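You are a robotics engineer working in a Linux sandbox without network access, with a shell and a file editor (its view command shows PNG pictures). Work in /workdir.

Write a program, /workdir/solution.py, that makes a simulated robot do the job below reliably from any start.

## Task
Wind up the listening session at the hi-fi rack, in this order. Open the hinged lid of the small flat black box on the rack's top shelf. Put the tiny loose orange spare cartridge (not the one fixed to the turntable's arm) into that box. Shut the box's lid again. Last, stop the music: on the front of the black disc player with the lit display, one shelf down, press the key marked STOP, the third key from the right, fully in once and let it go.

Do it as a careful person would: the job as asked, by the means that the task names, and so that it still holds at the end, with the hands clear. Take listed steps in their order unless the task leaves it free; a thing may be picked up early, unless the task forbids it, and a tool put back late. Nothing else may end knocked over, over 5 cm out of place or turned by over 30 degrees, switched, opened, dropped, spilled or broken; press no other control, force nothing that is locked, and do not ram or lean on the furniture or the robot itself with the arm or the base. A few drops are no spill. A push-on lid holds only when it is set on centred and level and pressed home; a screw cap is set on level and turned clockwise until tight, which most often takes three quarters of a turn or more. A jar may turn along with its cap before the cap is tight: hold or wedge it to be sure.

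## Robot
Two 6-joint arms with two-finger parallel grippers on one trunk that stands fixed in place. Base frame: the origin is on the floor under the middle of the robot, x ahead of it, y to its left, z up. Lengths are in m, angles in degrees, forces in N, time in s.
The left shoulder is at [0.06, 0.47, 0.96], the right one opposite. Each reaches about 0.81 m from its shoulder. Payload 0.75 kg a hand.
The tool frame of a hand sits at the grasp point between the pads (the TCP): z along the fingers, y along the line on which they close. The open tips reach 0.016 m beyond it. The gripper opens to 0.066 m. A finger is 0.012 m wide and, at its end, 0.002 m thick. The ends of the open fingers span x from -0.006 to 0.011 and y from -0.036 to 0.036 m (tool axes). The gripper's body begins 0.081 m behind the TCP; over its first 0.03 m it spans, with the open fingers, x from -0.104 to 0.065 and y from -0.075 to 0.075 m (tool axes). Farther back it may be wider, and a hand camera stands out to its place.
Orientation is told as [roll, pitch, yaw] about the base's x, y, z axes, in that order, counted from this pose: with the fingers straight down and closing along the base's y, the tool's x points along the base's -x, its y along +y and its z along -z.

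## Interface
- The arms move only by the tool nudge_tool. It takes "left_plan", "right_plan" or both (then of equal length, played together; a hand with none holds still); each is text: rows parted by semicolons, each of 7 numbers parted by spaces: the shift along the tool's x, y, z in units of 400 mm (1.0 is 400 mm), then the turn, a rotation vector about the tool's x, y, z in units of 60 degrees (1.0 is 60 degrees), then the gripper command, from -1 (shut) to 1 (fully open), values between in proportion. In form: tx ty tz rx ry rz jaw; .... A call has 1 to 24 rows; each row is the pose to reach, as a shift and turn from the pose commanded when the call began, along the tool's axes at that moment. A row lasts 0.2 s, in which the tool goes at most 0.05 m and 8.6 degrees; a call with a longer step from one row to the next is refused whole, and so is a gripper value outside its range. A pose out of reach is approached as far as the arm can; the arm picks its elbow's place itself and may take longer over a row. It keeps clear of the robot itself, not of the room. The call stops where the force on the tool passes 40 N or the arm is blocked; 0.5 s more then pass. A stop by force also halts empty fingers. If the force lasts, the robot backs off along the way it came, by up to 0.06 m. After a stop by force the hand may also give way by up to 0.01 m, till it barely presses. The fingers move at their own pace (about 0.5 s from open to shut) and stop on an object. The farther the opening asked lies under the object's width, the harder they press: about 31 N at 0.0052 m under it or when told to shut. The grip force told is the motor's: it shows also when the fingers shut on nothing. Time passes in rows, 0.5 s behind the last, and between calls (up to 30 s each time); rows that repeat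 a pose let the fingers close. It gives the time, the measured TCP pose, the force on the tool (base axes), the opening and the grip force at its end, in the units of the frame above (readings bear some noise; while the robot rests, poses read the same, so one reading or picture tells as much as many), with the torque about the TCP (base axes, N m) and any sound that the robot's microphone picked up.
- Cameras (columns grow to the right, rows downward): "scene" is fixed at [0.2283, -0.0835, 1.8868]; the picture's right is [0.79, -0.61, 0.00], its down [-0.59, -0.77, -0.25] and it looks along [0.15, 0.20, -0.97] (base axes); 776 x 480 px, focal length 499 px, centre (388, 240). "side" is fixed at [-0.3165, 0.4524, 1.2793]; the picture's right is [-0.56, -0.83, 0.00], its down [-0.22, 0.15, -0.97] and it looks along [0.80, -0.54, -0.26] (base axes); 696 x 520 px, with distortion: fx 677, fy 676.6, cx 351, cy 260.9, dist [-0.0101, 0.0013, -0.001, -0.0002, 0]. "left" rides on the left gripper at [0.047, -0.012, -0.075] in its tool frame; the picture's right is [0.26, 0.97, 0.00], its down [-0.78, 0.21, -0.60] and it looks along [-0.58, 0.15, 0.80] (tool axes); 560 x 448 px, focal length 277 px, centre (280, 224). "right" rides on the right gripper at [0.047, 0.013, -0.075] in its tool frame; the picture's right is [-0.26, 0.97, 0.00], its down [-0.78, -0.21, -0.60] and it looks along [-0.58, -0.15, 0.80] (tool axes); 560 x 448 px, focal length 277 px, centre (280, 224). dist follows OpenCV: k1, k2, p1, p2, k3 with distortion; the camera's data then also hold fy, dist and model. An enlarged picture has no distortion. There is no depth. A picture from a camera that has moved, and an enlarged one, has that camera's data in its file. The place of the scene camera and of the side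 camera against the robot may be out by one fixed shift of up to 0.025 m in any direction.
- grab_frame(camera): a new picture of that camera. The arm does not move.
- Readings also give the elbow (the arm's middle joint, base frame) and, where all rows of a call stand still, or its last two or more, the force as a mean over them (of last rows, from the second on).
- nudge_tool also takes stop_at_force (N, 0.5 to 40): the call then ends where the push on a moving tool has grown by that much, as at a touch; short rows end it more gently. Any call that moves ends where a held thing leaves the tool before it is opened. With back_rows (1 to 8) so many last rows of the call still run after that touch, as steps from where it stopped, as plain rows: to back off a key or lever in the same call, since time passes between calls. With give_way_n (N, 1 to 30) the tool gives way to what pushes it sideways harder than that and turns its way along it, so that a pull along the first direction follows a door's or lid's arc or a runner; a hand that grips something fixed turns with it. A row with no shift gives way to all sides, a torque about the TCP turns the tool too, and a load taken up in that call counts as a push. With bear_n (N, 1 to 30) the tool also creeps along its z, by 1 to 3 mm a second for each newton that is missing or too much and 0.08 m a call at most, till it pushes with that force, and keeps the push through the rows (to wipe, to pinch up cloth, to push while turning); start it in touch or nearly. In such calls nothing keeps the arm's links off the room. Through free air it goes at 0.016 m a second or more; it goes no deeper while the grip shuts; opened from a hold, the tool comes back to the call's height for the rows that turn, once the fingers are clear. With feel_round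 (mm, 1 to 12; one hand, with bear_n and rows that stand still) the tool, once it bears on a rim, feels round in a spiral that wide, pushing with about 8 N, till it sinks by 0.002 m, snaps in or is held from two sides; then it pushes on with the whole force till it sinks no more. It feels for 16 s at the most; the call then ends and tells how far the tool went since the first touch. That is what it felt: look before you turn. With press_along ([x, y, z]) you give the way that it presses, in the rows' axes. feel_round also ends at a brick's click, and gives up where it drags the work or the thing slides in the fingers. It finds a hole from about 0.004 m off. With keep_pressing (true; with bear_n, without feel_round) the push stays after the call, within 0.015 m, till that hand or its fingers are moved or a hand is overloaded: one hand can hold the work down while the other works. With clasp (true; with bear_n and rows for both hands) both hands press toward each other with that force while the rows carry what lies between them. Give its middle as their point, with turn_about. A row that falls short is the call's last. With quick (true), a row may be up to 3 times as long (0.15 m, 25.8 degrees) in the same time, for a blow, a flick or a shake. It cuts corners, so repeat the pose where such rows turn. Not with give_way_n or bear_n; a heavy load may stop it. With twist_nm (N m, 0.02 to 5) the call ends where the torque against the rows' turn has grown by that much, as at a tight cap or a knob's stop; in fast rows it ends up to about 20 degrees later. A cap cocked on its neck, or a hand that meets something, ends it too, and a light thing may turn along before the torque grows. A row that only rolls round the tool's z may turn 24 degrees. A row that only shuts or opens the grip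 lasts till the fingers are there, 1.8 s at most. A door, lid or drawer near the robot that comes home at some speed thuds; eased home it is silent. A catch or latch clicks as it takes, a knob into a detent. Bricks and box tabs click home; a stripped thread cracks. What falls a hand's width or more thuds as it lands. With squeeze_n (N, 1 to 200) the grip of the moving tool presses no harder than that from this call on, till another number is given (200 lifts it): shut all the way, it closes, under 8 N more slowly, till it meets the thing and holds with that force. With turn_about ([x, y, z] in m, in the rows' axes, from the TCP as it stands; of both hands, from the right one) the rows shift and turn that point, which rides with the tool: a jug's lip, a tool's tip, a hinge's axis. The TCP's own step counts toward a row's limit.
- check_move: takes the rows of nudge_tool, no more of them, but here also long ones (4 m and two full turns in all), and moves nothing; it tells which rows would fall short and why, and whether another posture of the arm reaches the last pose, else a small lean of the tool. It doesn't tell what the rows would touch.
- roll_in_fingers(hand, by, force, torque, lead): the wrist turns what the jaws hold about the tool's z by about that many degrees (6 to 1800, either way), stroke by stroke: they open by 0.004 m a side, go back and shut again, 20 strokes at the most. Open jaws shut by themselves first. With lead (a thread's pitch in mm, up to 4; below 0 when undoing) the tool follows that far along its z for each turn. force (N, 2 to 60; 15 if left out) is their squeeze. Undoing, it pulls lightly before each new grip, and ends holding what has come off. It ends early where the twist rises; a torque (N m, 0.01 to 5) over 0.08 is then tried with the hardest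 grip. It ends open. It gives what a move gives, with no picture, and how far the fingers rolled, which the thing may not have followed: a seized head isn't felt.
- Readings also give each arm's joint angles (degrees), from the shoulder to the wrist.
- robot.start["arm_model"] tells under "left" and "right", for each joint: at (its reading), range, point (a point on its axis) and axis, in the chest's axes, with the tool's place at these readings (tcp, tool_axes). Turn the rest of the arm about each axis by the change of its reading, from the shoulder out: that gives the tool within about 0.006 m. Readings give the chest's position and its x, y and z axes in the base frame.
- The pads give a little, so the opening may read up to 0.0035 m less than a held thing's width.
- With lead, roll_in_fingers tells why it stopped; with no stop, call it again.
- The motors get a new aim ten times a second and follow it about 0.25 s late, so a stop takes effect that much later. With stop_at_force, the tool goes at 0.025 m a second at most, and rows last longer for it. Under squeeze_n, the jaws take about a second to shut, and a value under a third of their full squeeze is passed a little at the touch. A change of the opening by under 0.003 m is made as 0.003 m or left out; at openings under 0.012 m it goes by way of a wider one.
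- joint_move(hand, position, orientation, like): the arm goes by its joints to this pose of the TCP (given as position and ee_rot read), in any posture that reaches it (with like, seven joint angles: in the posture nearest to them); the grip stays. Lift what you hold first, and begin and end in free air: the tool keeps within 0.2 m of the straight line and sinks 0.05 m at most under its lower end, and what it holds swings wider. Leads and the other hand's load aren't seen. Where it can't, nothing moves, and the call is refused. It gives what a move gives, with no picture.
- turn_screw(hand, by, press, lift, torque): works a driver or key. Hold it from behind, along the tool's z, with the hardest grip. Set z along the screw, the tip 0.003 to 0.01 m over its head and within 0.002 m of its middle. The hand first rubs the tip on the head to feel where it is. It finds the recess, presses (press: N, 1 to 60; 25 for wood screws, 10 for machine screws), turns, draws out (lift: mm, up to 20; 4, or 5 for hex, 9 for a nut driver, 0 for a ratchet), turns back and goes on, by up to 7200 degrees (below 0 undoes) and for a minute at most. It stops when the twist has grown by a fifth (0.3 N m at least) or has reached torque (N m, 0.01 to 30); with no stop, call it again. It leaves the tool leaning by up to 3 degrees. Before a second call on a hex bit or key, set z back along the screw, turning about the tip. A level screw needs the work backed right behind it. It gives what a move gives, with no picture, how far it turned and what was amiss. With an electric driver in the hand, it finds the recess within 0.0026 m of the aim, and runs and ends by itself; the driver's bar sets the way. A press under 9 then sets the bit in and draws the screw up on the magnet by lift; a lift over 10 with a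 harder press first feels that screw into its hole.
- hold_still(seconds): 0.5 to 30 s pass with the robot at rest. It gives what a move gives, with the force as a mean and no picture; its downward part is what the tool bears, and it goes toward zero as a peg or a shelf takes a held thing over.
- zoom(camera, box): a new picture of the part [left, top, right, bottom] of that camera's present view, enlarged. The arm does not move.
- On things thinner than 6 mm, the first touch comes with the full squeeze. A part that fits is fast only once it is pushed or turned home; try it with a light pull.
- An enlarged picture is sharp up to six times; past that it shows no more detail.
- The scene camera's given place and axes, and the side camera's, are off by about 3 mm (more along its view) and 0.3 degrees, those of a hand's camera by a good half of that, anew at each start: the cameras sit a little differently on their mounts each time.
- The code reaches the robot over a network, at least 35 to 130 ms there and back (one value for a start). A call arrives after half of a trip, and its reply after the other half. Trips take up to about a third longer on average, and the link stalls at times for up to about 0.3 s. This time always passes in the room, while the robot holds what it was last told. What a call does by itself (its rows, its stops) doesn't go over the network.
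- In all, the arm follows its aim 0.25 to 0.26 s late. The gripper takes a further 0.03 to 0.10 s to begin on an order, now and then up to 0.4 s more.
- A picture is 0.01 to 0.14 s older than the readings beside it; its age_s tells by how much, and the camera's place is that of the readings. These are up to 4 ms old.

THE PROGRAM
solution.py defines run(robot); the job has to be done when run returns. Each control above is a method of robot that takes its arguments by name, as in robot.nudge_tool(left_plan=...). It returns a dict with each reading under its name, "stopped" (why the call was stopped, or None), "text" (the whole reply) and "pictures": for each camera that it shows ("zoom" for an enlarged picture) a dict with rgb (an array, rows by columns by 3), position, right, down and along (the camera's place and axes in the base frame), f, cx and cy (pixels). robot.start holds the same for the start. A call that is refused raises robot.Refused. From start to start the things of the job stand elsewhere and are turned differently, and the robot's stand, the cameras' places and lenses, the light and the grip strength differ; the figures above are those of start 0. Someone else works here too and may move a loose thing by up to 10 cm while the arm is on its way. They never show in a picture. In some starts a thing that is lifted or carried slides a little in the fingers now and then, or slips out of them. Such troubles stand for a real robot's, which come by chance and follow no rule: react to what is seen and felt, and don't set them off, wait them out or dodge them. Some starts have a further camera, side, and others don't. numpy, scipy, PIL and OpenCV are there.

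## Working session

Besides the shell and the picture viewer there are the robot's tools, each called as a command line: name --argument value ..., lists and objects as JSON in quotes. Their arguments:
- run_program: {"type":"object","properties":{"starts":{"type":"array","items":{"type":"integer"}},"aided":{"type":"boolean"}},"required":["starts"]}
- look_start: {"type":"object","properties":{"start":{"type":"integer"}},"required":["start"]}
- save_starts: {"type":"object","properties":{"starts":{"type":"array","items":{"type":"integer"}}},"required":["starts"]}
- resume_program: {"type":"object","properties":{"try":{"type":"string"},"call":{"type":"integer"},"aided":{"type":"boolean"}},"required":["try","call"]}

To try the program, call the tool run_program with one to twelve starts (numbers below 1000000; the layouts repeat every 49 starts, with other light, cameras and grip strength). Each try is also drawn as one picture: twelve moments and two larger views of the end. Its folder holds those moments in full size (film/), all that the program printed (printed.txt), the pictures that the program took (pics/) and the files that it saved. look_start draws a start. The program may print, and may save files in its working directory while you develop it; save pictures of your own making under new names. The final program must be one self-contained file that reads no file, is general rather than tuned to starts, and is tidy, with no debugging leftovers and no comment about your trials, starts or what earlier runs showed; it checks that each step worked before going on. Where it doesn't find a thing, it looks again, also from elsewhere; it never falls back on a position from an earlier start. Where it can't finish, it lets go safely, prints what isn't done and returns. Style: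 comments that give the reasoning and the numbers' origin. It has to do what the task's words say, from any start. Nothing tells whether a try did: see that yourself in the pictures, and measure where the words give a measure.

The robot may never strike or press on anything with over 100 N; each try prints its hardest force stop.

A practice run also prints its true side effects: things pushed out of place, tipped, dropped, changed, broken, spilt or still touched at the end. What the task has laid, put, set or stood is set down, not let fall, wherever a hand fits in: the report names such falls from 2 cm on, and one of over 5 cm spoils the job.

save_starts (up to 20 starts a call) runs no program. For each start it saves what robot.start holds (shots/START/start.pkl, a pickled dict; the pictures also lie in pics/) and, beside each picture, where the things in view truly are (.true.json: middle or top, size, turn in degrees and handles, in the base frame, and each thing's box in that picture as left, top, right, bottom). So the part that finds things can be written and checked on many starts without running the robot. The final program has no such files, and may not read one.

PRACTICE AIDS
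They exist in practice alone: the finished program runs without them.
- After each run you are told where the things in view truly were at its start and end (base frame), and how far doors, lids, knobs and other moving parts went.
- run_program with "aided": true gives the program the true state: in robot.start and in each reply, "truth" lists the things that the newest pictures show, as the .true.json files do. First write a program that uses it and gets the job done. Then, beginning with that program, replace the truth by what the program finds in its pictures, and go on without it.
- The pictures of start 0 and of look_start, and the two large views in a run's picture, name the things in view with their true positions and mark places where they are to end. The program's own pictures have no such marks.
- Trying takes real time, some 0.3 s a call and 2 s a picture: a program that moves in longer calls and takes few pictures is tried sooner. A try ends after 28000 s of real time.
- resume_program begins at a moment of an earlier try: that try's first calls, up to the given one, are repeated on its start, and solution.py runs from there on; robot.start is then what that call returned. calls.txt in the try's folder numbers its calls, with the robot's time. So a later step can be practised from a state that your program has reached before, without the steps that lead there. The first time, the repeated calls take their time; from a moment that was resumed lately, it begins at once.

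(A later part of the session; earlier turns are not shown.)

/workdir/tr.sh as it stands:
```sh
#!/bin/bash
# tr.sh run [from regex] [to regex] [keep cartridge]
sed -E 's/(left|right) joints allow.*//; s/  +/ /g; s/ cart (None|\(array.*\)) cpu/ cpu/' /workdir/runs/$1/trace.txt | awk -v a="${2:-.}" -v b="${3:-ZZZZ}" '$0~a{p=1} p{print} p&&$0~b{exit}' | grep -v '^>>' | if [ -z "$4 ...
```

run_program --starts '[250,263,266,299,312,315,174,169,172,176]' --aided true

```text
start 250: the program ran to its end; ended at 402 s after 241 calls; force stops 0; side effects: none; picture: runs/083_start250/film.png
truly, at the start (base frame, m): stylus box lid middle [0.388, 0.315, 0.916], turned to -0.0 degrees (shut 0.0, open 105.0); spare cartridge middle [0.307, -0.03, 0.893], turned -90.0 degrees; stylus box middle [0.389, 0.315, 0.899], turned -83.0 degrees; disc player stop key middle [0.348, -0.108, 0.701], slid to -0.0 (shut 0.0, open 0.002); brass weight middle [0.365, 0.186, 0.986], turned -90.0 degrees; fir cone middle [0.401, -0.728, 0.967], turned -96.0 degrees; black turntable start key middle [0.365, -0.161, 0.98], slid to -0.0 (shut 0.0, open 0.002); black turntable speed key middle [0.365, -0.121, 0.98], slid to -0.0 (shut 0.0, open 0.002); record middle [0.54, 0.054, 0.995], turned -90.0 degrees; black turntable platter middle [0.54, 0.054, 0.981], turned to -0.0 degrees (shut 0.0, open 360.0); turntable lid middle [0.521, 0.004, 1.028], turned to -0.0 degrees (shut 0.0, open 75.0); fir cone middle [0.349, -0.855, 0.965], turned 76.0 degrees; black turntable cue lever middle [0.582, -0.176, 0.985], turned to -0.0 degrees (shut 0.0, open 50.0)
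truly, at the end (base frame, m): stylus box lid middle [0.396, 0.307, 0.916], turned to -0.0 degrees (shut 0.0, open 105.0); spare cartridge middle [0.381, 0.313, 0.899], turned -12.0 degrees; stylus box middle [0.397, 0.307, 0.899], turned -81.0 degrees; disc player stop key middle [0.348, -0.108, 0.701], slid to -0.0 (shut 0.0, open 0.002); disc player open key middle [0.348, 0.02, 0.701], slid to -0.0 (shut 0.0, open 0.002); disc player play key middle [0.348, -0.03, 0.701], slid to -0.0 (shut 0.0, open 0.002); disc player pause key middle [0.348, -0.07, 0.701], slid to -0.0 (shut 0.0, open 0.002); fir cone middle [0.39, 0.085, 0.791], turned -86.0 degrees; fir cone middle [0.4, -0.09, 0.789], turned -88.0 degrees; fir cone middle [0.445, 0.012, 0.79], turned -93.0 degrees; disc player back key middle [0.348, -0.148, 0.701], slid to -0.0 (shut 0.0, open 0.002); disc tray middle [0.441, 0.125, 0.726], slid to 0.0 (shut 0.0, open 0.15); disc player next key middle [0.348, -0.184, 0.701], slid to -0.0 (shut 0.0, open 0.002); disc player middle [0.525, 0.0, 0.698], turned -90.0 degrees; red ornament middle [0.35, -0.249, 0.649], turned -90.0 degrees; black turntable speed key middle [0.365, -0.121, 0.98], slid to -0.0 (shut 0.0, open 0.002)
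truly, parts that move: stylus box lid turns from 0 (shut) to 105 (open) degrees: -0 at the start, -0 to 90 on the way, -0 at the end; disc player stop key slides from 0 (shut) to 2 (open) mm: -0 at the start, -0 to 2 on the way, -0 at the end; black turntable start key slides from 0 (shut) to 2 (open) mm: -0 at the start, -0 to -0 on the way, -0 at the end; black turntable speed key slides from 0 (shut) to 2 (open) mm: -0 at the start, -0 to -0 on the way, -0 at the end; black turntable platter turns from 0 (shut) to 360 (open) degrees: -0 at the start, -0 to -0 on the way, 0 at the end; turntable lid turns from 0 (shut) to 75 (open) degrees: -0 at the start, -0 to -0 on the way, -0 at the end; black turntable cue lever turns from 0 (shut) to 50 (open) degrees: -0 at the start, -0 to -0 on the way, -0 at the end; disc tray slides from 0 (shut) to 150 (open) mm: 0 at the start, 0 to 0 on the way, 0 at the end
Done.

start 263: the program ran to its end; ended at 407 s after 250 calls; force stops 0; side effects: none; picture: runs/083_start263/film.png
truly, at the start (base frame, m): stylus box lid middle [0.329, 0.195, 0.916], turned to -0.0 degrees (shut 0.0, open 105.0); spare cartridge middle [0.304, -0.178, 0.893], turned -159.0 degrees; stylus box middle [0.33, 0.195, 0.899], turned -90.0 degrees; disc player stop key middle [0.348, -0.208, 0.701], slid to -0.0 (shut 0.0, open 0.002); brass weight middle [0.365, 0.086, 0.986], turned -90.0 degrees; black turntable start key middle [0.365, -0.261, 0.98], slid to -0.0 (shut 0.0, open 0.002); black turntable speed key middle [0.365, -0.221, 0.98], slid to -0.0 (shut 0.0, open 0.002); black turntable cue lever middle [0.582, -0.276, 0.985], turned to -0.0 degrees (shut 0.0, open 50.0); record middle [0.54, -0.046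, 0.995], turned -90.0 degrees; fir cone middle [0.401, -0.828, 0.967], turned -96.0 degrees; black turntable platter middle [0.54, -0.046, 0.981], turned to -0.0 degrees (shut 0.0, open 360.0); black turntable arm tube middle [0.636, -0.246, 1.022], turned to -0.1 degrees (shut 0.0, open 14.0); turntable lid middle [0.521, -0.096, 1.028], turned to -0.0 degrees (shut 0.0, open 75.0); black turntable tonearm middle [0.643, -0.246, 1.016], turned to -0.0 degrees (shut 0.0, open 51.0)
truly, at the end (base frame, m): stylus box lid middle [0.328, 0.195, 0.916], turned to -0.0 degrees (shut 0.0, open 105.0); spare cartridge middle [0.292, 0.202, 0.899], turned -23.0 degrees; stylus box middle [0.329, 0.195, 0.899], turned -94.0 degrees; disc player stop key middle [0.348, -0.208, 0.701], slid to -0.0 (shut 0.0, open 0.002); disc player open key middle [0.348, -0.08, 0.701], slid to -0.0 (shut 0.0, open 0.002); disc player play key middle [0.348, -0.13, 0.701], slid to -0.0 (shut 0.0, open 0.002); disc player pause key middle [0.348, -0.17, 0.701], slid to -0.0 (shut 0.0, open 0.002); fir cone middle [0.39, -0.015, 0.791], turned -86.0 degrees; disc player back key middle [0.348, -0.248, 0.701], slid to -0.0 (shut 0.0, open 0.002); disc tray middle [0.441, 0.025, 0.726], slid to 0.0 (shut 0.0, open 0.15); disc player power key middle [0.348, 0.085, 0.675], slid to -0.0 (shut 0.0, open 0.002); disc player next key middle [0.348, -0.284, 0.701], slid to -0.0 (shut 0.0, open 0.002); disc player middle [0.525, -0.1, 0.698], turned -90.0 degrees; red ornament middle [0.35, -0.349, 0.649], turned -90.0 degrees; black turntable speed key middle [0.365, -0.221, 0.98], slid to -0.0 (shut 0.0, open 0.002); audio converter middle [0.475, -0.102, 0.439], turned -90.0 degrees
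truly, parts that move: stylus box lid turns from 0 (shut) to 105 (open) degrees: -0 at the start, -0 to 90.1 on the way, -0 at the end; disc player stop key slides from 0 (shut) to 2 (open) mm: -0 at the start, -0 to 2 on the way, -0 at the end; black turntable start key slides from 0 (shut) to 2 (open) mm: -0 at the start, -0 to -0 on the way, -0 at the end; black turntable speed key slides from 0 (shut) to 2 (open) mm: -0 at the start, -0 to -0 on the way, -0 at the end; black turntable cue lever turns from 0 (shut) to 50 (open) degrees: -0 at the start, -0 to -0 on the way, -0 at the end; black turntable platter turns from 0 (shut) to 360 (open) degrees: -0 at the start, -0 to -0 on the way, 0 at the end; black turntable arm tube turns from 0 (shut) to 14 (open) degrees: -0.1 at the start, -0.1 to -0.1 on the way, -0.1 at the end; turntable lid turns from 0 (shut) to 75 (open) degrees: -0 at the start, -0 to -0 on the way, -0 at the end
Done.

start 266: the program ran to its end; ended at 422 s after 259 calls; force stops 0; side effects: none; picture: runs/083_start266/film.png
truly, at the start (base frame, m): stylus box lid middle [0.329, 0.195, 0.916], turned to -0.0 degrees (shut 0.0, open 105.0); spare cartridge middle [0.304, -0.172, 0.893], turned -166.0 degrees; stylus box middle [0.33, 0.195, 0.899], turned -90.0 degrees; disc player stop key middle [0.348, -0.208, 0.701], slid to -0.0 (shut 0.0, open 0.002); brass weight middle [0.365, 0.086, 0.986], turned -90.0 degrees; black turntable speed key middle [0.365, -0.221, 0.98], slid to -0.0 (shut 0.0, open 0.002); black turntable start key middle [0.365, -0.261, 0.98], slid to -0.0 (shut 0.0, open 0.002); turntable lid middle [0.521, -0.096, 1.028], turned to -0.0 degrees (shut 0.0, open 75.0); record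 middle [0.54, -0.046, 0.995], turned -90.0 degrees; black turntable platter middle [0.54, -0.046, 0.981], turned to -0.0 degrees (shut 0.0, open 360.0); black turntable middle [0.527, -0.096, 0.952], turned -90.0 degrees; black turntable cue lever middle [0.582, -0.276, 0.985], turned to -0.0 degrees (shut 0.0, open 50.0); black turntable arm tube middle [0.636, -0.246, 1.022], turned to -0.1 degrees (shut 0.0, open 14.0); black turntable tonearm middle [0.643, -0.246, 1.016], turned to -0.0 degrees (shut 0.0, open 51.0); disc player open key middle [0.348, -0.08, 0.701], slid to -0.0 (shut 0.0, open 0.002); disc player play key middle [0.348, -0.13, 0.701], slid to -0.0 (shut 0.0, open 0.002)
truly, at the end (base frame, m): stylus box lid middle [0.335, 0.19, 0.916], turned to -0.0 degrees (shut 0.0, open 105.0); spare cartridge middle [0.329, 0.207, 0.899], turned -31.0 degrees; stylus box middle [0.336, 0.19, 0.899], turned -91.0 degrees; disc player stop key middle [0.348, -0.208, 0.701], slid to -0.0 (shut 0.0, open 0.002); disc player open key middle [0.348, -0.08, 0.701], slid to -0.0 (shut 0.0, open 0.002); disc player play key middle [0.348, -0.13, 0.701], slid to -0.0 (shut 0.0, open 0.002); disc player pause key middle [0.348, -0.17, 0.701], slid to -0.0 (shut 0.0, open 0.002); fir cone middle [0.39, -0.015, 0.791], turned -86.0 degrees; fir cone middle [0.445, -0.088, 0.79], turned -93.0 degrees; disc player back key middle [0.348, -0.248, 0.701], slid to -0.0 (shut 0.0, open 0.002); disc tray middle [0.441, 0.025, 0.726], slid to 0.0 (shut 0.0, open 0.15); disc player next key middle [0.348, -0.284, 0.701], slid to -0.0 (shut 0.0, open 0.002); disc player middle [0.525, -0.1, 0.698], turned -90.0 degrees; red ornament middle [0.35, -0.349, 0.649], turned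 -90.0 degrees; black turntable speed key middle [0.365, -0.221, 0.98], slid to -0.0 (shut 0.0, open 0.002); black turntable middle [0.527, -0.096, 0.952], turned -90.0 degrees
truly, parts that move: stylus box lid turns from 0 (shut) to 105 (open) degrees: -0 at the start, -0 to 90.1 on the way, -0 at the end; disc player stop key slides from 0 (shut) to 2 (open) mm: -0 at the start, -0 to 2 on the way, -0 at the end; black turntable speed key slides from 0 (shut) to 2 (open) mm: -0 at the start, -0 to -0 on the way, -0 at the end; black turntable start key slides from 0 (shut) to 2 (open) mm: -0 at the start, -0 to -0 on the way, -0 at the end; turntable lid turns from 0 (shut) to 75 (open) degrees: -0 at the start, -0 to -0 on the way, -0 at the end; black turntable platter turns from 0 (shut) to 360 (open) degrees: -0 at the start, -0 to -0 on the way, 0 at the end; black turntable cue lever turns from 0 (shut) to 50 (open) degrees: -0 at the start, -0 to -0 on the way, -0 at the end; black turntable arm tube turns from 0 (shut) to 14 (open) degrees: -0.1 at the start, -0.1 to -0.1 on the way, -0.1 at the end
Done.

start 299: the program ran to its end; ended at 392 s after 239 calls; force stops 0; side effects: none; picture: runs/083_start299/film.png
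truly, at the start (base frame, m): stylus box lid middle [0.388, 0.315, 0.916], turned to -0.0 degrees (shut 0.0, open 105.0); spare cartridge middle [0.307, -0.03, 0.893], turned -90.0 degrees; stylus box middle [0.389, 0.315, 0.899], turned -83.0 degrees; disc player stop key middle [0.348, -0.108, 0.701], slid to -0.0 (shut 0.0, open 0.002); brass weight middle [0.365, 0.186, 0.986], turned -90.0 degrees; fir cone middle [0.401, -0.728, 0.967], turned -96.0 degrees; black turntable start key middle [0.365, -0.161, 0.98], slid to -0.0 (shut 0.0, open 0.002); black turntable speed key middle [0.365, -0.121, 0.98], slid to -0.0 (shut 0.0, open 0.002); fir cone middle [0.349, -0.855, 0.965], turned 76.0 degrees; black turntable cue lever middle [0.582, -0.176, 0.985], turned to -0.0 degrees (shut 0.0, open 50.0)
truly, at the end (base frame, m): stylus box lid middle [0.379, 0.318, 0.916], turned to -0.0 degrees (shut 0.0, open 105.0); spare cartridge middle [0.364, 0.323, 0.899], turned -8.0 degrees; stylus box middle [0.38, 0.319, 0.899], turned -78.0 degrees; disc player stop key middle [0.348, -0.108, 0.701], slid to -0.0 (shut 0.0, open 0.002); disc player open key middle [0.348, 0.02, 0.701], slid to -0.0 (shut 0.0, open 0.002); disc player play key middle [0.348, -0.03, 0.701], slid to -0.0 (shut 0.0, open 0.002); disc player pause key middle [0.348, -0.07, 0.701], slid to -0.0 (shut 0.0, open 0.002); fir cone middle [0.39, 0.085, 0.791], turned -86.0 degrees; fir cone middle [0.4, -0.09, 0.789], turned -88.0 degrees; disc player back key middle [0.348, -0.148, 0.701], slid to -0.0 (shut 0.0, open 0.002); fir cone middle [0.445, 0.012, 0.79], turned -93.0 degrees; disc tray middle [0.441, 0.125, 0.726], slid to 0.0 (shut 0.0, open 0.15); disc player power key middle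 [0.348, 0.185, 0.675], slid to -0.0 (shut 0.0, open 0.002); disc player next key middle [0.348, -0.184, 0.701], slid to -0.0 (shut 0.0, open 0.002); disc player middle [0.525, 0.0, 0.698], turned -90.0 degrees; black turntable speed key middle [0.365, -0.121, 0.98], slid to -0.0 (shut 0.0, open 0.002)
truly, parts that move: stylus box lid turns from 0 (shut) to 105 (open) degrees: -0 at the start, -0 to 90 on the way, -0 at the end; disc player stop key slides from 0 (shut) to 2 (open) mm: -0 at the start, -0 to 2 on the way, -0 at the end; black turntable start key slides from 0 (shut) to 2 (open) mm: -0 at the start, -0 to -0 on the way, -0 at the end; black turntable speed key slides from 0 (shut) to 2 (open) mm: -0 at the start, -0 to -0 on the way, -0 at the end; black turntable cue lever turns from 0 (shut) to 50 (open) degrees: -0 at the start, -0 to -0 on the way, -0 at the end; turntable lid turns from 0 (shut) to 75 (open) degrees: -0 at the start, -0 to -0 on the way, -0 at the end; black turntable platter turns from 0 (shut) to 360 (open) degrees: -0 at the start, -0 to -0 on the way, 0 at the end; disc tray slides from 0 (shut) to 150 (open) mm: 0 at the start, 0 to 0 on the way, 0 at the end
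Done.

start 312: the program ran to its end; ended at 385 s after 223 calls; force stops 0; side effects: none; picture: runs/083_start312/film.png
truly, at the start (base frame, m): stylus box lid middle [0.329, 0.195, 0.916], turned to -0.0 degrees (shut 0.0, open 105.0); spare cartridge middle [0.304, -0.178, 0.893], turned -159.0 degrees; stylus box middle [0.33, 0.195, 0.899], turned -90.0 degrees; disc player stop key middle [0.348, -0.208, 0.701], slid to -0.0 (shut 0.0, open 0.002); brass weight middle [0.365, 0.086, 0.986], turned -90.0 degrees; black turntable speed key middle [0.365, -0.221, 0.98], slid to -0.0 (shut 0.0, open 0.002); turntable lid middle [0.521, -0.096, 1.028], turned to -0.0 degrees (shut 0.0, open 75.0); black turntable start key middle [0.365, -0.261, 0.98], slid to -0.0 (shut 0.0, open 0.002); record middle [0.54, -0.046, 0.995], turned -90.0 degrees; black turntable platter middle [0.54, -0.046, 0.981], turned to -0.0 degrees (shut 0.0, open 360.0); black turntable middle [0.527, -0.096, 0.952], turned -90.0 degrees; black turntable cue lever middle [0.582, -0.276, 0.985], turned to -0.0 degrees (shut 0.0, open 50.0); black turntable arm tube middle [0.636, -0.246, 1.022], turned to -0.1 degrees (shut 0.0, open 14.0); black turntable tonearm middle [0.643, -0.246, 1.016], turned to -0.0 degrees (shut 0.0, open 51.0); disc player open key middle [0.348, -0.08, 0.701], slid to -0.0 (shut 0.0, open 0.002); disc player play key middle [0.348, -0.13, 0.701], slid to -0.0 (shut 0.0, open 0.002)
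truly, at the end (base frame, m): stylus box lid middle [0.329, 0.193, 0.916], turned to -0.0 degrees (shut 0.0, open 105.0); spare cartridge middle [0.321, 0.208, 0.899], turned -23.0 degrees; stylus box middle [0.33, 0.192, 0.899], turned -95.0 degrees; disc player stop key middle [0.348, -0.208, 0.701], slid to -0.0 (shut 0.0, open 0.002); disc player open key middle [0.348, -0.08, 0.701], slid to -0.0 (shut 0.0, open 0.002); disc player play key middle [0.348, -0.13, 0.701], slid to -0.0 (shut 0.0, open 0.002); disc player pause key middle [0.348, -0.17, 0.701], slid to -0.0 (shut 0.0, open 0.002); fir cone middle [0.39, -0.015, 0.791], turned -86.0 degrees; disc player back key middle [0.348, -0.248, 0.701], slid to -0.0 (shut 0.0, open 0.002); disc tray middle [0.441, 0.025, 0.726], slid to 0.0 (shut 0.0, open 0.15); disc player next key middle [0.348, -0.284, 0.701], slid to -0.0 (shut 0.0, open 0.002); disc player middle [0.525, -0.1, 0.698], turned -90.0 degrees; red ornament middle [0.35, -0.349, 0.649], turned -90.0 degrees; black turntable speed key middle [0.365, -0.221, 0.98], slid to -0.0 (shut 0.0, open 0.002); black turntable middle [0.527, -0.096, 0.952], turned -90.0 degrees; audio converter middle [0.475, -0.102, 0.439], turned -90.0 degrees
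truly, parts that move: stylus box lid turns from 0 (shut) to 105 (open) degrees: -0 at the start, -0 to 90 on the way, -0 at the end; disc player stop key slides from 0 (shut) to 2 (open) mm: -0 at the start, -0 to 2 on the way, -0 at the end; black turntable speed key slides from 0 (shut) to 2 (open) mm: -0 at the start, -0 to -0 on the way, -0 at the end; turntable lid turns from 0 (shut) to 75 (open) degrees: -0 at the start, -0 to -0 on the way, -0 at the end; black turntable start key slides from 0 (shut) to 2 (open) mm: -0 at the start, -0 to -0 on the way, -0 at the end; black turntable platter turns from 0 (shut) to 360 (open) degrees: -0 at the start, -0 to -0 on the way, 0 at the end; black turntable cue lever turns from 0 (shut) to 50 (open) degrees: -0 at the start, -0 to -0 on the way, -0 at the end; black turntable arm tube turns from 0 (shut) to 14 (open) degrees: -0.1 at the start, -0.1 to -0.1 on the way, -0.1 at the end
Done.

start 315: the program ran to its end; ended at 382 s after 229 calls; force stops 0; side effects: none; picture: runs/083_start315/film.png
truly, at the start (base frame, m): stylus box lid middle [0.329, 0.195, 0.916], turned to -0.0 degrees (shut 0.0, open 105.0); spare cartridge middle [0.304, -0.172, 0.893], turned -166.0 degrees; stylus box middle [0.33, 0.195, 0.899], turned -90.0 degrees; brass weight middle [0.365, 0.086, 0.986], turned -90.0 degrees; black turntable speed key middle [0.365, -0.221, 0.98], slid to -0.0 (shut 0.0, open 0.002); black turntable start key middle [0.365, -0.261, 0.98], slid to -0.0 (shut 0.0, open 0.002); turntable lid middle [0.521, -0.096, 1.028], turned to -0.0 degrees (shut 0.0, open 75.0); record middle [0.54, -0.046, 0.995], turned -90.0 degrees; black turntable platter middle [0.54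, -0.046, 0.981], turned to -0.0 degrees (shut 0.0, open 360.0); black turntable middle [0.527, -0.096, 0.952], turned -90.0 degrees; fir cone middle [0.39, -0.015, 0.791], turned -86.0 degrees; fir cone middle [0.4, -0.19, 0.789], turned -88.0 degrees; black turntable cue lever middle [0.582, -0.276, 0.985], turned to -0.0 degrees (shut 0.0, open 50.0); black turntable arm tube middle [0.636, -0.246, 1.022], turned to -0.1 degrees (shut 0.0, open 14.0); black turntable tonearm middle [0.643, -0.246, 1.016], turned to -0.0 degrees (shut 0.0, open 51.0); disc player play key middle [0.348, -0.13, 0.701], slid to -0.0 (shut 0.0, open 0.002)
truly, at the end (base frame, m): stylus box lid middle [0.328, 0.193, 0.916], turned to -0.0 degrees (shut 0.0, open 105.0); spare cartridge middle [0.317, 0.203, 0.899], turned -31.0 degrees; stylus box middle [0.329, 0.192, 0.899], turned -91.0 degrees; disc player open key middle [0.348, -0.08, 0.701], slid to -0.0 (shut 0.0, open 0.002); disc player play key middle [0.348, -0.13, 0.701], slid to -0.0 (shut 0.0, open 0.002); disc player pause key middle [0.348, -0.17, 0.701], slid to -0.0 (shut 0.0, open 0.002); fir cone middle [0.39, -0.015, 0.791], turned -86.0 degrees; fir cone middle [0.4, -0.19, 0.789], turned -88.0 degrees; fir cone middle [0.445, -0.088, 0.79], turned -93.0 degrees; disc tray middle [0.441, 0.025, 0.726], slid to 0.0 (shut 0.0, open 0.15); disc player power key middle [0.348, 0.085, 0.675], slid to -0.0 (shut 0.0, open 0.002); disc player middle [0.525, -0.1, 0.698], turned -90.0 degrees; black turntable speed key middle [0.365, -0.221, 0.98], slid to -0.0 (shut 0.0, open 0.002); black turntable middle [0.527, -0.096, 0.952], turned -90.0 degrees; audio converter middle [0.475, -0.102, 0.439], turned -90.0 degrees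; black turntable start key middle [0.365, -0.261, 0.98], slid to -0.0 (shut 0.0, open 0.002)
truly, parts that move: stylus box lid turns from 0 (shut) to 105 (open) degrees: -0 at the start, -0 to 90 on the way, -0 at the end; black turntable speed key slides from 0 (shut) to 2 (open) mm: -0 at the start, -0 to -0 on the way, -0 at the end; black turntable start key slides from 0 (shut) to 2 (open) mm: -0 at the start, -0 to -0 on the way, -0 at the end; turntable lid turns from 0 (shut) to 75 (open) degrees: -0 at the start, -0 to -0 on the way, -0 at the end; black turntable platter turns from 0 (shut) to 360 (open) degrees: -0 at the start, -0 to -0 on the way, 0 at the end; black turntable cue lever turns from 0 (shut) to 50 (open) degrees: -0 at the start, -0 to -0 on the way, -0 at the end; black turntable arm tube turns from 0 (shut) to 14 (open) degrees: -0.1 at the start, -0.1 to -0.1 on the way, -0.1 at the end; black turntable tonearm turns from 0 (shut) to 51 (open) degrees: -0 at the start, -0 to -0 on the way, -0 at the end
Done.

start 174: the program ran to its end; ended at 357 s after 192 calls; force stops 0; side effects: none; picture: runs/083_start174/film.png
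truly, at the start (base frame, m): stylus box lid middle [0.533, 0.257, 0.916], turned to -0.0 degrees (shut 0.0, open 105.0); spare cartridge middle [0.507, -0.08, 0.893], turned -90.0 degrees; stylus box middle [0.532, 0.257, 0.899], turned 101.0 degrees; disc player stop key middle [0.548, -0.158, 0.701], slid to -0.0 (shut 0.0, open 0.002); brass weight middle [0.565, 0.136, 0.986], turned -90.0 degrees; black turntable speed key middle [0.565, -0.171, 0.98], slid to -0.0 (shut 0.0, open 0.002); black turntable start key middle [0.565, -0.211, 0.98], slid to -0.0 (shut 0.0, open 0.002); turntable lid middle [0.721, -0.046, 1.028], turned to -0.0 degrees (shut 0.0, open 75.0)
truly, at the end (base frame, m): stylus box lid middle [0.513, 0.237, 0.916], turned to -0.0 degrees (shut 0.0, open 105.0); spare cartridge middle [0.529, 0.243, 0.899], turned 177.0 degrees; stylus box middle [0.512, 0.237, 0.899], turned 106.0 degrees; disc player stop key middle [0.548, -0.158, 0.701], slid to -0.0 (shut 0.0, open 0.002)
truly, parts that move: stylus box lid turns from 0 (shut) to 105 (open) degrees: -0 at the start, -0 to 90 on the way, -0 at the end; disc player stop key slides from 0 (shut) to 2 (open) mm: -0 at the start, -0 to 2 on the way, -0 at the end; black turntable speed key slides from 0 (shut) to 2 (open) mm: -0 at the start, -0 to -0 on the way, -0 at the end; black turntable start key slides from 0 (shut) to 2 (open) mm: -0 at the start, -0 to -0 on the way, -0 at the end; turntable lid turns from 0 (shut) to 75 (open) degrees: -0 at the start, -0 to -0 on the way, -0 at the end; black turntable platter turns from 0 (shut) to 360 (open) degrees: -0 at the start, -0 to -0 on the way, 0 at the end; disc tray slides from 0 (shut) to 150 (open) mm: 0 at the start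, 0 to 0 on the way, 0 at the end; disc player open key slides from 0 (shut) to 2 (open) mm: -0 at the start, -0 to -0 on the way, -0 at the end
Done.

start 169: the program ran to its end; ended at 353 s after 196 calls; force stops 0; side effects: none; picture: runs/083_start169/film.png
truly, at the start (base frame, m): stylus box lid middle [0.569, 0.263, 0.916], turned to -0.0 degrees (shut 0.0, open 105.0); spare cartridge middle [0.506, 0.036, 0.893], turned -5.0 degrees; stylus box middle [0.568, 0.263, 0.899], turned 98.0 degrees; disc player stop key middle [0.548, -0.158, 0.701], slid to -0.0 (shut 0.0, open 0.002); black turntable start key middle [0.565, -0.211, 0.98], slid to -0.0 (shut 0.0, open 0.002); black turntable speed key middle [0.565, -0.171, 0.98], slid to -0.0 (shut 0.0, open 0.002)
truly, at the end (base frame, m): stylus box lid middle [0.572, 0.263, 0.916], turned to -0.0 degrees (shut 0.0, open 105.0); spare cartridge middle [0.544, 0.242, 0.899], turned -95.0 degrees; stylus box middle [0.571, 0.263, 0.899], turned 103.0 degrees; disc player stop key middle [0.548, -0.158, 0.701], slid to -0.0 (shut 0.0, open 0.002)
truly, parts that move: stylus box lid turns from 0 (shut) to 105 (open) degrees: -0 at the start, -0 to 90 on the way, -0 at the end; disc player stop key slides from 0 (shut) to 2 (open) mm: -0 at the start, -0 to 2 on the way, -0 at the end; black turntable start key slides from 0 (shut) to 2 (open) mm: -0 at the start, -0 to -0 on the way, -0 at the end; black turntable speed key slides from 0 (shut) to 2 (open) mm: -0 at the start, -0 to -0 on the way, -0 at the end; turntable lid turns from 0 (shut) to 75 (open) degrees: -0 at the start, -0 to -0 on the way, -0 at the end; black turntable platter turns from 0 (shut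) to 360 (open) degrees: -0 at the start, -0 to -0 on the way, 0 at the end; disc tray slides from 0 (shut) to 150 (open) mm: 0 at the start, 0 to 0 on the way, 0 at the end; disc player power key slides from 0 (shut) to 2 (open) mm: -0 at the start, -0 to -0 on the way, -0 at the end
Done.

start 172: the program ran to its end; ended at 495 s after 281 calls; force stops 0; side effects: none; picture: runs/083_start172/film.png
truly, at the start (base frame, m): stylus box lid middle [0.529, 0.195, 0.916], turned to -0.0 degrees (shut 0.0, open 105.0); spare cartridge middle [0.504, -0.124, 0.893], turned 179.0 degrees; stylus box middle [0.53, 0.195, 0.899], turned -90.0 degrees; disc player stop key middle [0.548, -0.208, 0.701], slid to -0.0 (shut 0.0, open 0.002); brass weight middle [0.565, 0.086, 0.986], turned -90.0 degrees; black turntable speed key middle [0.565, -0.221, 0.98], slid to -0.0 (shut 0.0, open 0.002); black turntable start key middle [0.565, -0.261, 0.98], slid to -0.0 (shut 0.0, open 0.002); fir cone middle [0.603, 0.822, 0.967], turned -86.0 degrees
truly, at the end (base frame, m): stylus box lid middle [0.526, 0.199, 0.916], turned to -0.0 degrees (shut 0.0, open 105.0); spare cartridge middle [0.516, 0.201, 0.899], turned -112.0 degrees; stylus box middle [0.527, 0.199, 0.899], turned -92.0 degrees; disc player stop key middle [0.548, -0.208, 0.701], slid to -0.0 (shut 0.0, open 0.002); black turntable start key middle [0.565, -0.261, 0.98], slid to -0.0 (shut 0.0, open 0.002)
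truly, parts that move: stylus box lid turns from 0 (shut) to 105 (open) degrees: -0 at the start, -0 to 90 on the way, -0 at the end; disc player stop key slides from 0 (shut) to 2 (open) mm: -0 at the start, -0 to 1.1 on the way, -0 at the end; black turntable speed key slides from 0 (shut) to 2 (open) mm: -0 at the start, -0 to -0 on the way, -0 at the end; black turntable start key slides from 0 (shut) to 2 (open) mm: -0 at the start, -0 to -0 on the way, -0 at the end; turntable lid turns from 0 (shut) to 75 (open) degrees: -0 at the start, -0 to -0 on the way, -0 at the end; black turntable platter turns from 0 (shut) to 360 (open) degrees: -0 at the start, -0 to -0 on the way, 0 at the end; disc tray slides from 0 (shut) to 150 (open) mm: 0 at the start, 0 to 0 on the way, 0 at the end; disc player open key slides from 0 (shut) to 2 (open) mm: -0 at the start, -0 to -0 on the way, -0 at the end
Done.

start 176: the program ran to its end; ended at 415 s after 209 calls; force stops 0; side effects: none; picture: runs/083_start176/film.png
truly, at the start (base frame, m): stylus box lid middle [0.529, 0.195, 0.916], turned to -0.0 degrees (shut 0.0, open 105.0); spare cartridge middle [0.5, -0.23, 0.893], turned -12.0 degrees; stylus box middle [0.53, 0.195, 0.899], turned -90.0 degrees; disc player stop key middle [0.548, -0.208, 0.701], slid to -0.0 (shut 0.0, open 0.002); brass weight middle [0.565, 0.086, 0.986], turned -90.0 degrees; black turntable speed key middle [0.565, -0.221, 0.98], slid to -0.0 (shut 0.0, open 0.002); black turntable start key middle [0.565, -0.261, 0.98], slid to -0.0 (shut 0.0, open 0.002)
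truly, at the end (base frame, m): stylus box lid middle [0.527, 0.199, 0.916], turned to -0.0 degrees (shut 0.0, open 105.0); spare cartridge middle [0.515, 0.208, 0.899], turned 66.0 degrees; stylus box middle [0.528, 0.199, 0.899], turned -94.0 degrees; disc player stop key middle [0.548, -0.208, 0.701], slid to -0.0 (shut 0.0, open 0.002); black turntable start key middle [0.565, -0.261, 0.98], slid to -0.0 (shut 0.0, open 0.002)
truly, parts that move: stylus box lid turns from 0 (shut) to 105 (open) degrees: -0 at the start, -0 to 90 on the way, -0 at the end; disc player stop key slides from 0 (shut) to 2 (open) mm: -0 at the start, -0 to 2 on the way, -0 at the end; black turntable speed key slides from 0 (shut) to 2 (open) mm: -0 at the start, -0 to -0 on the way, -0 at the end; black turntable start key slides from 0 (shut) to 2 (open) mm: -0 at the start, -0 to -0 on the way, -0 at the end; turntable lid turns from 0 (shut) to 75 (open) degrees: -0 at the start, -0 to -0 on the way, -0 at the end; black turntable platter turns from 0 (shut) to 360 (open) degrees: -0 at the start, -0 to -0 on the way, 0 at the end; disc tray slides from 0 (shut) to 150 (open) mm: 0 at the start, 0 to 0 on the way, 0 at the end; disc player open key slides from 0 (shut) to 2 (open) mm: -0 at the start, -0 to -0 on the way, -0 at the end
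Done.
```

```bash
cd /workdir; ./sm.sh 083; ./tr.sh 083_start172 '>> press_stop' | tail -50
```

```text
== 083_start169 [-4.5  5.  -3. ] Done.
seek_box h(40,69,-172) h(2,78,-132) h(50,74,-92) h(59,62,-91) crack 119/3.3 get_under+ raise(60,67,90) pick+ carry lower(60,67,26) press(61,66,0) h(61,66,-89) h(5,81,-127) h(52,87,-148) h(39,76,-161) h(43,69,-167) press_key+
== 083_start172 [ 3.5  0.  -1. ] Done.
seek_box h(2,51,0) h(48,86,-20) h(0,84,-49) h(51,77,-87) h(54,62,-86) crack 120/5.6 get_under+ raise(53,67,90) pick- pick- plan_relay pick+ carry pick+ carry lower(62,66,24) press(64,64,0) h(64,64,-89) h(0,78,-49) h(45,76,-15) h(-1,55,-2) press_key- press_key- press_key+
== 083_start174 [-9.  -2.5 -0.5] Done.
seek_box h(-19,43,-168) h(41,76,-131) h(-2,75,-89) h(52,60,-90) crack 118/3.3 get_under+ raise(51,67,90) pick+ carry lower(53,67,25) press(54,65,0) h(54,65,-90) h(-1,76,-131) h(46,82,-155) h(-16,43,-164) press_key+
== 083_start176 [ 0.  -3.5 -3. ] Done.
seek_box h(2,51,0) h(44,83,-26) h(2,78,-64) h(52,62,-94) crack 121/3.3 get_under+ raise(57,67,90) plan_relay pick+ carry pick+ carry lower(57,67,25) press(59,64,0) h(59,64,-89) h(1,74,-43) h(42,78,-16) h(0,55,-4) press_key+
== 083_start250 [-3.5  1.  -2.5] Done.
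seek_box h(61,71,7) h(-1,91,-14) h(47,88,-34) h(9,75,-76) h(54,68,-86) crack 116/3.4 get_under+ raise(50,67,90) pick+ carry lower(50,67,27) press(50,66,0) h(50,66,-90) h(2,72,-45) h(50,72,-3) h(69,63,9) !!FAILED the hand doesn't get under the shelf thread:1401 press_key+
== 083_start263 [-3.5  2.  -4.5] Done.
seek_box h(2,51,0) h(46,82,-24) h(4,76,-56) h(55,67,-81) h(56,65,-80) h(55,60,-90) crack 120/3.4 get_under+ raise(58,67,90) pick+ carry lower(59,67,26) press(61,64,0) h(61,64,-90) h(-2,76,-53) h(45,75,-22) h(1,51,-4) press_key+
== 083_start266 [-2.   3.  -2.5] Done.
seek_box h(2,51,0) h(48,80,-26) h(4,78,-61) h(55,65,-90) crack 119/3.4 get_under+ raise(56,67,90) pick+ carry lower(57,67,26) press(60,64,0) h(60,64,-90) h(3,78,-48) h(48,74,-11) h(8,46,-1) !!FAILED the hand doesn't get under the shelf thread:1401 press_key+
== 083_start299 [-2.  -1.5 -2. ] Done.
seek_box h(61,71,7) h(4,86,-19) h(51,84,-46) h(5,77,-89) h(56,64,-89) crack 119/3.4 get_under+ raise(55,67,90) pick- pick+ carry lower(56,67,26) press(59,64,0) h(59,64,-89) h(6,73,-37) h(52,75,12) !!FAILED the hand doesn't get under the shelf thread:1401 press_key+
== 083_start312 [-2.5  4.   0.5] Done.
seek_box h(2,51,0) h(47,83,-27) h(2,71,-83) h(54,63,-93) crack 118/3.4 get_under+ raise(57,67,90) pick+ carry lower(58,67,26) press(59,64,0) h(59,64,-90) h(-1,76,-46) h(46,74,-5) h(2,48,-5) press_key+
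== 083_start315 [-2.5  5.  -3. ] Done.
seek_box h(2,51,0) h(46,86,-20) h(2,84,-48) h(50,72,-96) crack 117/3.4 get_under+ raise(56,67,90) pick+ carry lower(57,67,26) press(58,65,0) h(58,65,-90) h(0,75,-52) h(46,72,-18) h(1,48,-1) press_key+
push_key:1449 r n2 t419 tip 17 -355 -183 h0 d24 g0 f -9 -6 9 | box -1 55 13 y-2 t0 lid -0.0 
free_tip:1467 r n3 t420 tip 10 -356 -186 h0 d24 g0 f 6 5 -11 | box -1 55 13 y-2 t0 lid -0.0 
line_up:1436 r n7 t422 tip 10 -355 -185 h0 d24 g0 f -8 -6 7 | box -1 55 13 y-2 t0 lid -0.0 
push_key:1449 r n2 t423 tip 14 -355 -184 h0 d24 g0 f -8 -6 6 | box -1 55 13 y-2 t0 lid -0.0 
push_key:1449 r n2 t424 tip 17 -354 -183 h0 d24 g0 f -9 -6 8 | box -1 55 13 y-2 t0 lid -0.0 
free_tip:1467 r n3 t425 tip 11 -356 -186 h0 d24 g0 f 8 6 -12 | box -1 55 13 y-2 t0 lid -0.0 
press_key:1429 r n3 t426 tip -1 -357 -188 h0 d24 g0 f 9 7 -14 | box -1 55 13 y-2 t0 lid -0.0 
<< press_key False box [-3. 56. 0.] -2 lid 0 cpu 0.3
seek_key:1494 r n5 t428 tip 1 -332 -191 h0 d24 g0 f -8 -8 9 | box -1 55 13 y-2 t0 lid -0.0 
<< seek_key [ 0.018 -0.3545 -0.1852] box [-3. 56. 0.] -2 lid 0 cpu 0.1
line_up:1436 r n11 t431 tip 10 -354 -181 h0 d24 g0 f -8 -5 7 | box -1 55 13 y-2 t0 lid -0.0 
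push_key:1449 r n2 t432 tip 14 -354 -180 h0 d24 g0 f -9 -5 7 | box -1 55 13 y-2 t0 lid -0.0 
push_key:1449 r n2 t433 tip 17 -354 -178 h0 d24 g0 f -8 -6 9 | box -1 55 13 y-2 t0 lid -0.0 
free_tip:1467 r n3 t434 tip 11 -356 -181 h0 d24 g0 f 9 6 -11 | box -1 55 13 y-2 t0 lid -0.0 
line_up:1436 r n8 t436 tip 10 -355 -181 h0 d24 g0 f -7 -5 7 | box -1 55 13 y-2 t0 lid -0.0 
push_key:1449 r n2 t437 tip 13 -354 -180 h0 d24 g0 f -7 -5 7 | box -1 55 13 y-2 t0 lid -0.0 
push_key:1449 r n2 t438 tip 17 -355 -179 h0 d24 g0 f -9 -7 8 | box -1 55 13 y-2 t0 lid -0.0 
free_tip:1467 r n3 t439 tip 11 -356 -182 h0 d25 g0 f 8 7 -12 | box -1 55 13 y-2 t0 lid -0.0 
line_up:1436 r n7 t441 tip 10 -354 -181 h0 d24 g0 f -9 -6 6 | box -1 55 13 y-2 t0 lid -0.0 
push_key:1449 r n2 t442 tip 13 -355 -180 h0 d24 g0 f -9 -4 6 | box -1 55 13 y-2 t0 lid -0.0 
push_key:1449 r n2 t443 tip 16 -354 -179 h0 d24 g0 f -8 -6 7 | box -1 55 13 y-2 t0 lid -0.0 
free_tip:1467 r n3 t444 tip 11 -355 -180 h0 d24 g0 f 7 6 -12 | box -1 55 13 y-2 t0 lid -0.0 
line_up:1436 r n7 t446 tip 9 -355 -181 h0 d25 g0 f -9 -6 6 | box -1 55 13 y-2 t0 lid -0.0 
push_key:1449 r n2 t447 tip 13 -354 -180 h0 d24 g0 f -8 -6 7 | box -1 55 13 y-2 t0 lid -0.0 
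push_key:1449 r n2 t448 tip 16 -354 -179 h0 d24 g0 f -9 -6 8 | box -1 55 13 y-2 t0 lid -0.0 
free_tip:1467 r n3 t449 tip 10 -356 -180 h0 d24 g0 f 8 6 -11 | box -1 55 13 y-2 t0 lid -0.0 
press_key:1429 r n3 t450 tip 0 -354 -181 h0 d24 g0 f 4 3 2 | box -1 55 13 y-2 t0 lid -0.0 
<< press_key False box [-3. 56. 0.] -2 lid 0 cpu 0.2
seek_key:1494 r n5 t452 tip 1 -331 -191 h0 d24 g0 f -8 -9 10 | box -1 55 13 y-2 t0 lid -0.0 
<< seek_key [ 0.018 -0.3545 -0.1852] box [-3. 56. 0.] -2 lid 0 cpu 0.1
line_up:1436 r n10 t455 tip 9 -354 -191 h0 d25 g0 f -7 -5 6 | box -1 55 13 y-2 t0 lid -0.0 
push_key:1449 r n2 t456 tip 12 -354 -189 h0 d24 g0 f -8 -6 6 | box -1 55 13 y-2 t0 lid -0.0 
push_key:1449 r n2 t457 tip 16 -354 -188 h0 d24 g0 f -9 -6 8 | box -1 55 13 y-2 t0 lid -0.0 
push_key:1449 r n2 t458 tip 19 -354 -187 h0 d24 g0 f -9 -6 8 | box -1 55 13 y-2 t0 lid -0.0 
free_tip:1467 r n3 t459 tip 12 -355 -190 h0 d24 g0 f 9 6 -12 | box -1 55 13 y-2 t0 lid -0.0 
line_up:1436 r n8 t461 tip 10 -354 -187 h0 d24 g0 f -8 -6 8 | box -1 55 13 y-2 t0 lid -0.0 
line_up:1436 r n7 t463 tip 11 -353 -189 h0 d25 g0 f -9 -7 9 | box -1 55 13 y-2 t0 lid -0.0 
line_up:1436 r n7 t465 tip 9 -355 -190 h0 d24 g0 f -9 -7 9 | box -1 55 13 y-2 t0 lid -0.0 
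push_key:1449 r n2 t466 tip 12 -355 -189 h0 d24 g0 f -10 -5 10 | box -1 55 13 y-2 t0 lid -0.0 
push_key:1449 r n2 t467 tip 16 -355 -189 h0 d24 g0 f -9 -5 10 | box -1 55 13 y-2 t0 lid -0.0 
push_key:1449 r n2 t468 tip 18 -355 -189 h0 d24 g0 f -9 -6 9 | box -1 55 13 y-2 t0 lid -0.0 
push_key:1449 r n2 t469 tip 20 -355 -190 h0 d24 g0 f -12 -7 10 | box -1 55 13 y-2 t0 lid -0.0 
push_key:1449 r n2 t470 tip 23 -354 -192 h0 d25 g0 f -11 -6 9 | box -1 55 13 y-2 t0 lid -0.0 heard: click
push_key:1452 r n3 t471 tip 24 -354 -193 h0 d25 g0 f -11 -4 -4 | box -1 55 13 y-2 t0 lid -0.0 KEY 1.1 heard: click
free_tip:1467 r n5 t472 tip 17 -357 -193 h0 d24 g0 f 8 7 -12 | box -1 55 13 y-2 t0 lid -0.0 
press_key:1429 r n4 t474 tip -2 -357 -192 h0 d25 g0 f 9 6 -15 | box -1 55 13 y-2 t0 lid -0.0 
<< press_key True box [-3. 56. 0.] -2 lid 0 cpu 0.2
back_out:1417 r n73 t491 tip -75 -358 95 h-2 d61 g0 f 1 0 -9 | box -1 55 13 y-2 t0 lid -0.0 
back_out:1418 r n15 t495 tip -274 -628 297 h-10 d79 g0 f 3 1 -6 | box -1 55 13 y-2 t0 lid -0.0 
<< press_stop box [-3. 56. 0.] -2 lid 0 cpu 5.2
```

```bash
cd /workdir; ./tr.sh 083_start315 '<< seek_key' | tail -30; cat dev/trace.py | head -70
```

```text
<< seek_key [ 0.018 -0.3528 -0.1863] box [-1. 53. 0.] -1 lid 0 cpu 0.1
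line_up:1436 r n10 t366 tip 9 -352 -189 h0 d55 g0 f -5 -5 4 | box 1 48 13 y-1 t0 lid -0.0 
line_up:1436 r n7 t368 tip 10 -352 -185 h0 d54 g0 f -6 -6 7 | box 1 48 13 y-1 t0 lid -0.0 
line_up:1436 r n7 t370 tip 9 -352 -187 h0 d55 g0 f -4 -7 7 | box 1 48 13 y-1 t0 lid -0.0 
push_key:1449 r n2 t371 tip 12 -352 -187 h0 d55 g0 f -5 -7 8 | box 1 48 13 y-1 t0 lid -0.0 
push_key:1449 r n2 t372 tip 15 -353 -187 h0 d54 g0 f -6 -6 8 | box 1 48 13 y-1 t0 lid -0.0 
push_key:1449 r n2 t373 tip 16 -353 -188 h0 d55 g0 f -8 -8 8 | box 1 48 13 y-1 t0 lid -0.0 KEY 0.9 heard: click
push_key:1452 r n3 t374 tip 18 -352 -188 h0 d55 g0 f -12 -3 0 | box 1 48 13 y-1 t0 lid -0.0 KEY 2.0 
free_tip:1467 r n5 t375 tip 11 -355 -189 h0 d55 g0 f 5 6 -11 | box 1 48 13 y-1 t0 lid -0.0 
press_key:1429 r n3 t376 tip -1 -357 -187 h0 d55 g0 f 5 6 -12 | box 1 48 13 y-1 t0 lid -0.0 
<< press_key True box [-1. 53. 0.] -1 lid 0 cpu 0.1
back_out:1415 r n23 t382 tip -20 -242 -186 h0 d66 g0 f 0 -1 -8 | box 1 48 13 y-1 t0 lid -0.0 
<< press_stop box [-1. 53. 0.] -1 lid 0 cpu 7.6

import sys as _sys, time as _time
_LOG=open('trace.txt','w'); LAST={}; MOVES=[]
def log(*a): print(*a,file=_LOG,flush=True)
def true_state(A):
    o=A.reply; b=tr(o,'stylus box'); l=tr(o,'stylus box lid'); c=tr(o,'spare cartridge'); O=LAST.get('origin'); s=''
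    if O is None: return s
    mm=lambda v:' '.join('%d'%x for x in np.round((np.array(v)-O)*1000))
    if b: s+='box %s y%d t%d'%(mm(b['centre']),wrap(b['yaw']+90),b['tilt'])
    if l: s+=' lid %.1f'%l['now']
    k=tr(o,'disc player stop key')
    if k and k['now']>1e-4: s+=' KEY %.1f'%(k['now']*1000)
    if c: s+=' | c %s y%d t%d'%(mm(c['centre']),c['yaw'],c['tilt'])
    return s
def _who():
    f=_sys._getframe(2)
    while f and not isinstance(f.f_locals.get('self'),Job) and f.f_code.co_name not in('run','probe'): f=f.f_back
    return '%s:%d'%(f.f_code.co_name[:12],f.f_lineno) if f else '?'
_send=Arm.send
def _tsend(A,rows,**k):
    j0=A.joints; c0=A.commanded; r=_send(A,rows,**k); P=A.pose; z=P.R[:,2]
    aims=[]; q=j0
    for row in [c0]+rows:
        q2=A.kin.solve(row,q); q=q if q2 is None else q2; aims.append(q)
    MOVES.append((A.side,_who(),j0,np.array(aims),A.joints,r))
    log('%-16s %s n%-2d t%.0f tip %s h%d d%d g%d f %s | %s%s'%(_who(),A.side[0],len(rows),A.reply['clock'],' '.join('%d'%v for v in np.round(P@[0.002,0,TIP_Z]*1000)),np.degrees(np.arctan2(z[1],z[0])),np.degrees(np.arcsin(-z[2])),A.gap*1000,' '.join('%d'%v for v in A.reply[A.side+'_ft_force']),true_state(A),' STOP '+r[:70] if r else ''),' '.join(l for l in A.reply['text'].split('\n') if l and not l.startswith(('left_','right_','chest','clock','stopped','left joints','right joints')))[:160])
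    return r
Arm.send=_tsend
_look=Arm.look
def _tlook(A):
    o=A.robot.grab_frame(camera=A.side); A.views.append(View(o['pictures'][A.side],A)); o=dict(o,side=A.side,joints=A.joints,gap=A.gap,who=_who(),offset=A.offset,origin=A.origin); A.views[-1].o=o; SHOTS.append(o)
    return A.views[-1]
Arm.look=_tlook
_cal=calibrate
def calibrate(A,reach):
    r=_cal(A,reach); log('CAL',A.side,len(A.views),np.degrees(A.offset).round(2),None if LAST.get('origin') is None else ((A.origin-LAST['origin'])*1000).round(1),r); return r
def begin(robot):
    SHOTS.append(dict(robot.start)); LAST['origin']=true_origin(robot.start)
    if LAST['origin'] is None and robot.start.get('truth'): LAST['origin']=true_origin(robot.grab_frame(camera='right'))
    SHOTS[0]['origin']=LAST['origin']
def side_shot(robot,X,r=0.1,cam='side'):
    if cam not in robot.start['pictures']: return
    v=View(robot.start['pictures'][cam]); X=np.array(X)+LAST['origin']; u,w=v.pixels(X); k=v.f*r/np.linalg.norm(X-v.camera.p); H,W=v.rgb.shape[:2]
    b=[max(0,int(u-k*1.3)),max(0,int(w-k)),min(W,int(u+k*1.3)),min(H,int(w+k))]
    if b[2]-b[0]>20 and b[3]-b[1]>20: robot.zoom(camera=cam,box=b)
def dump(): pickle.dump(SHOTS,open('shots.pkl','wb')); pickle.dump(MOVES,open('moves.pkl','wb'))
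def tbox(A):
    b=tr(A.reply,'stylus box'); return Pose(yawed(b['yaw']+90),np.r_[b['centre'][:2],SHELF_Z]-LAST['origin'])
```

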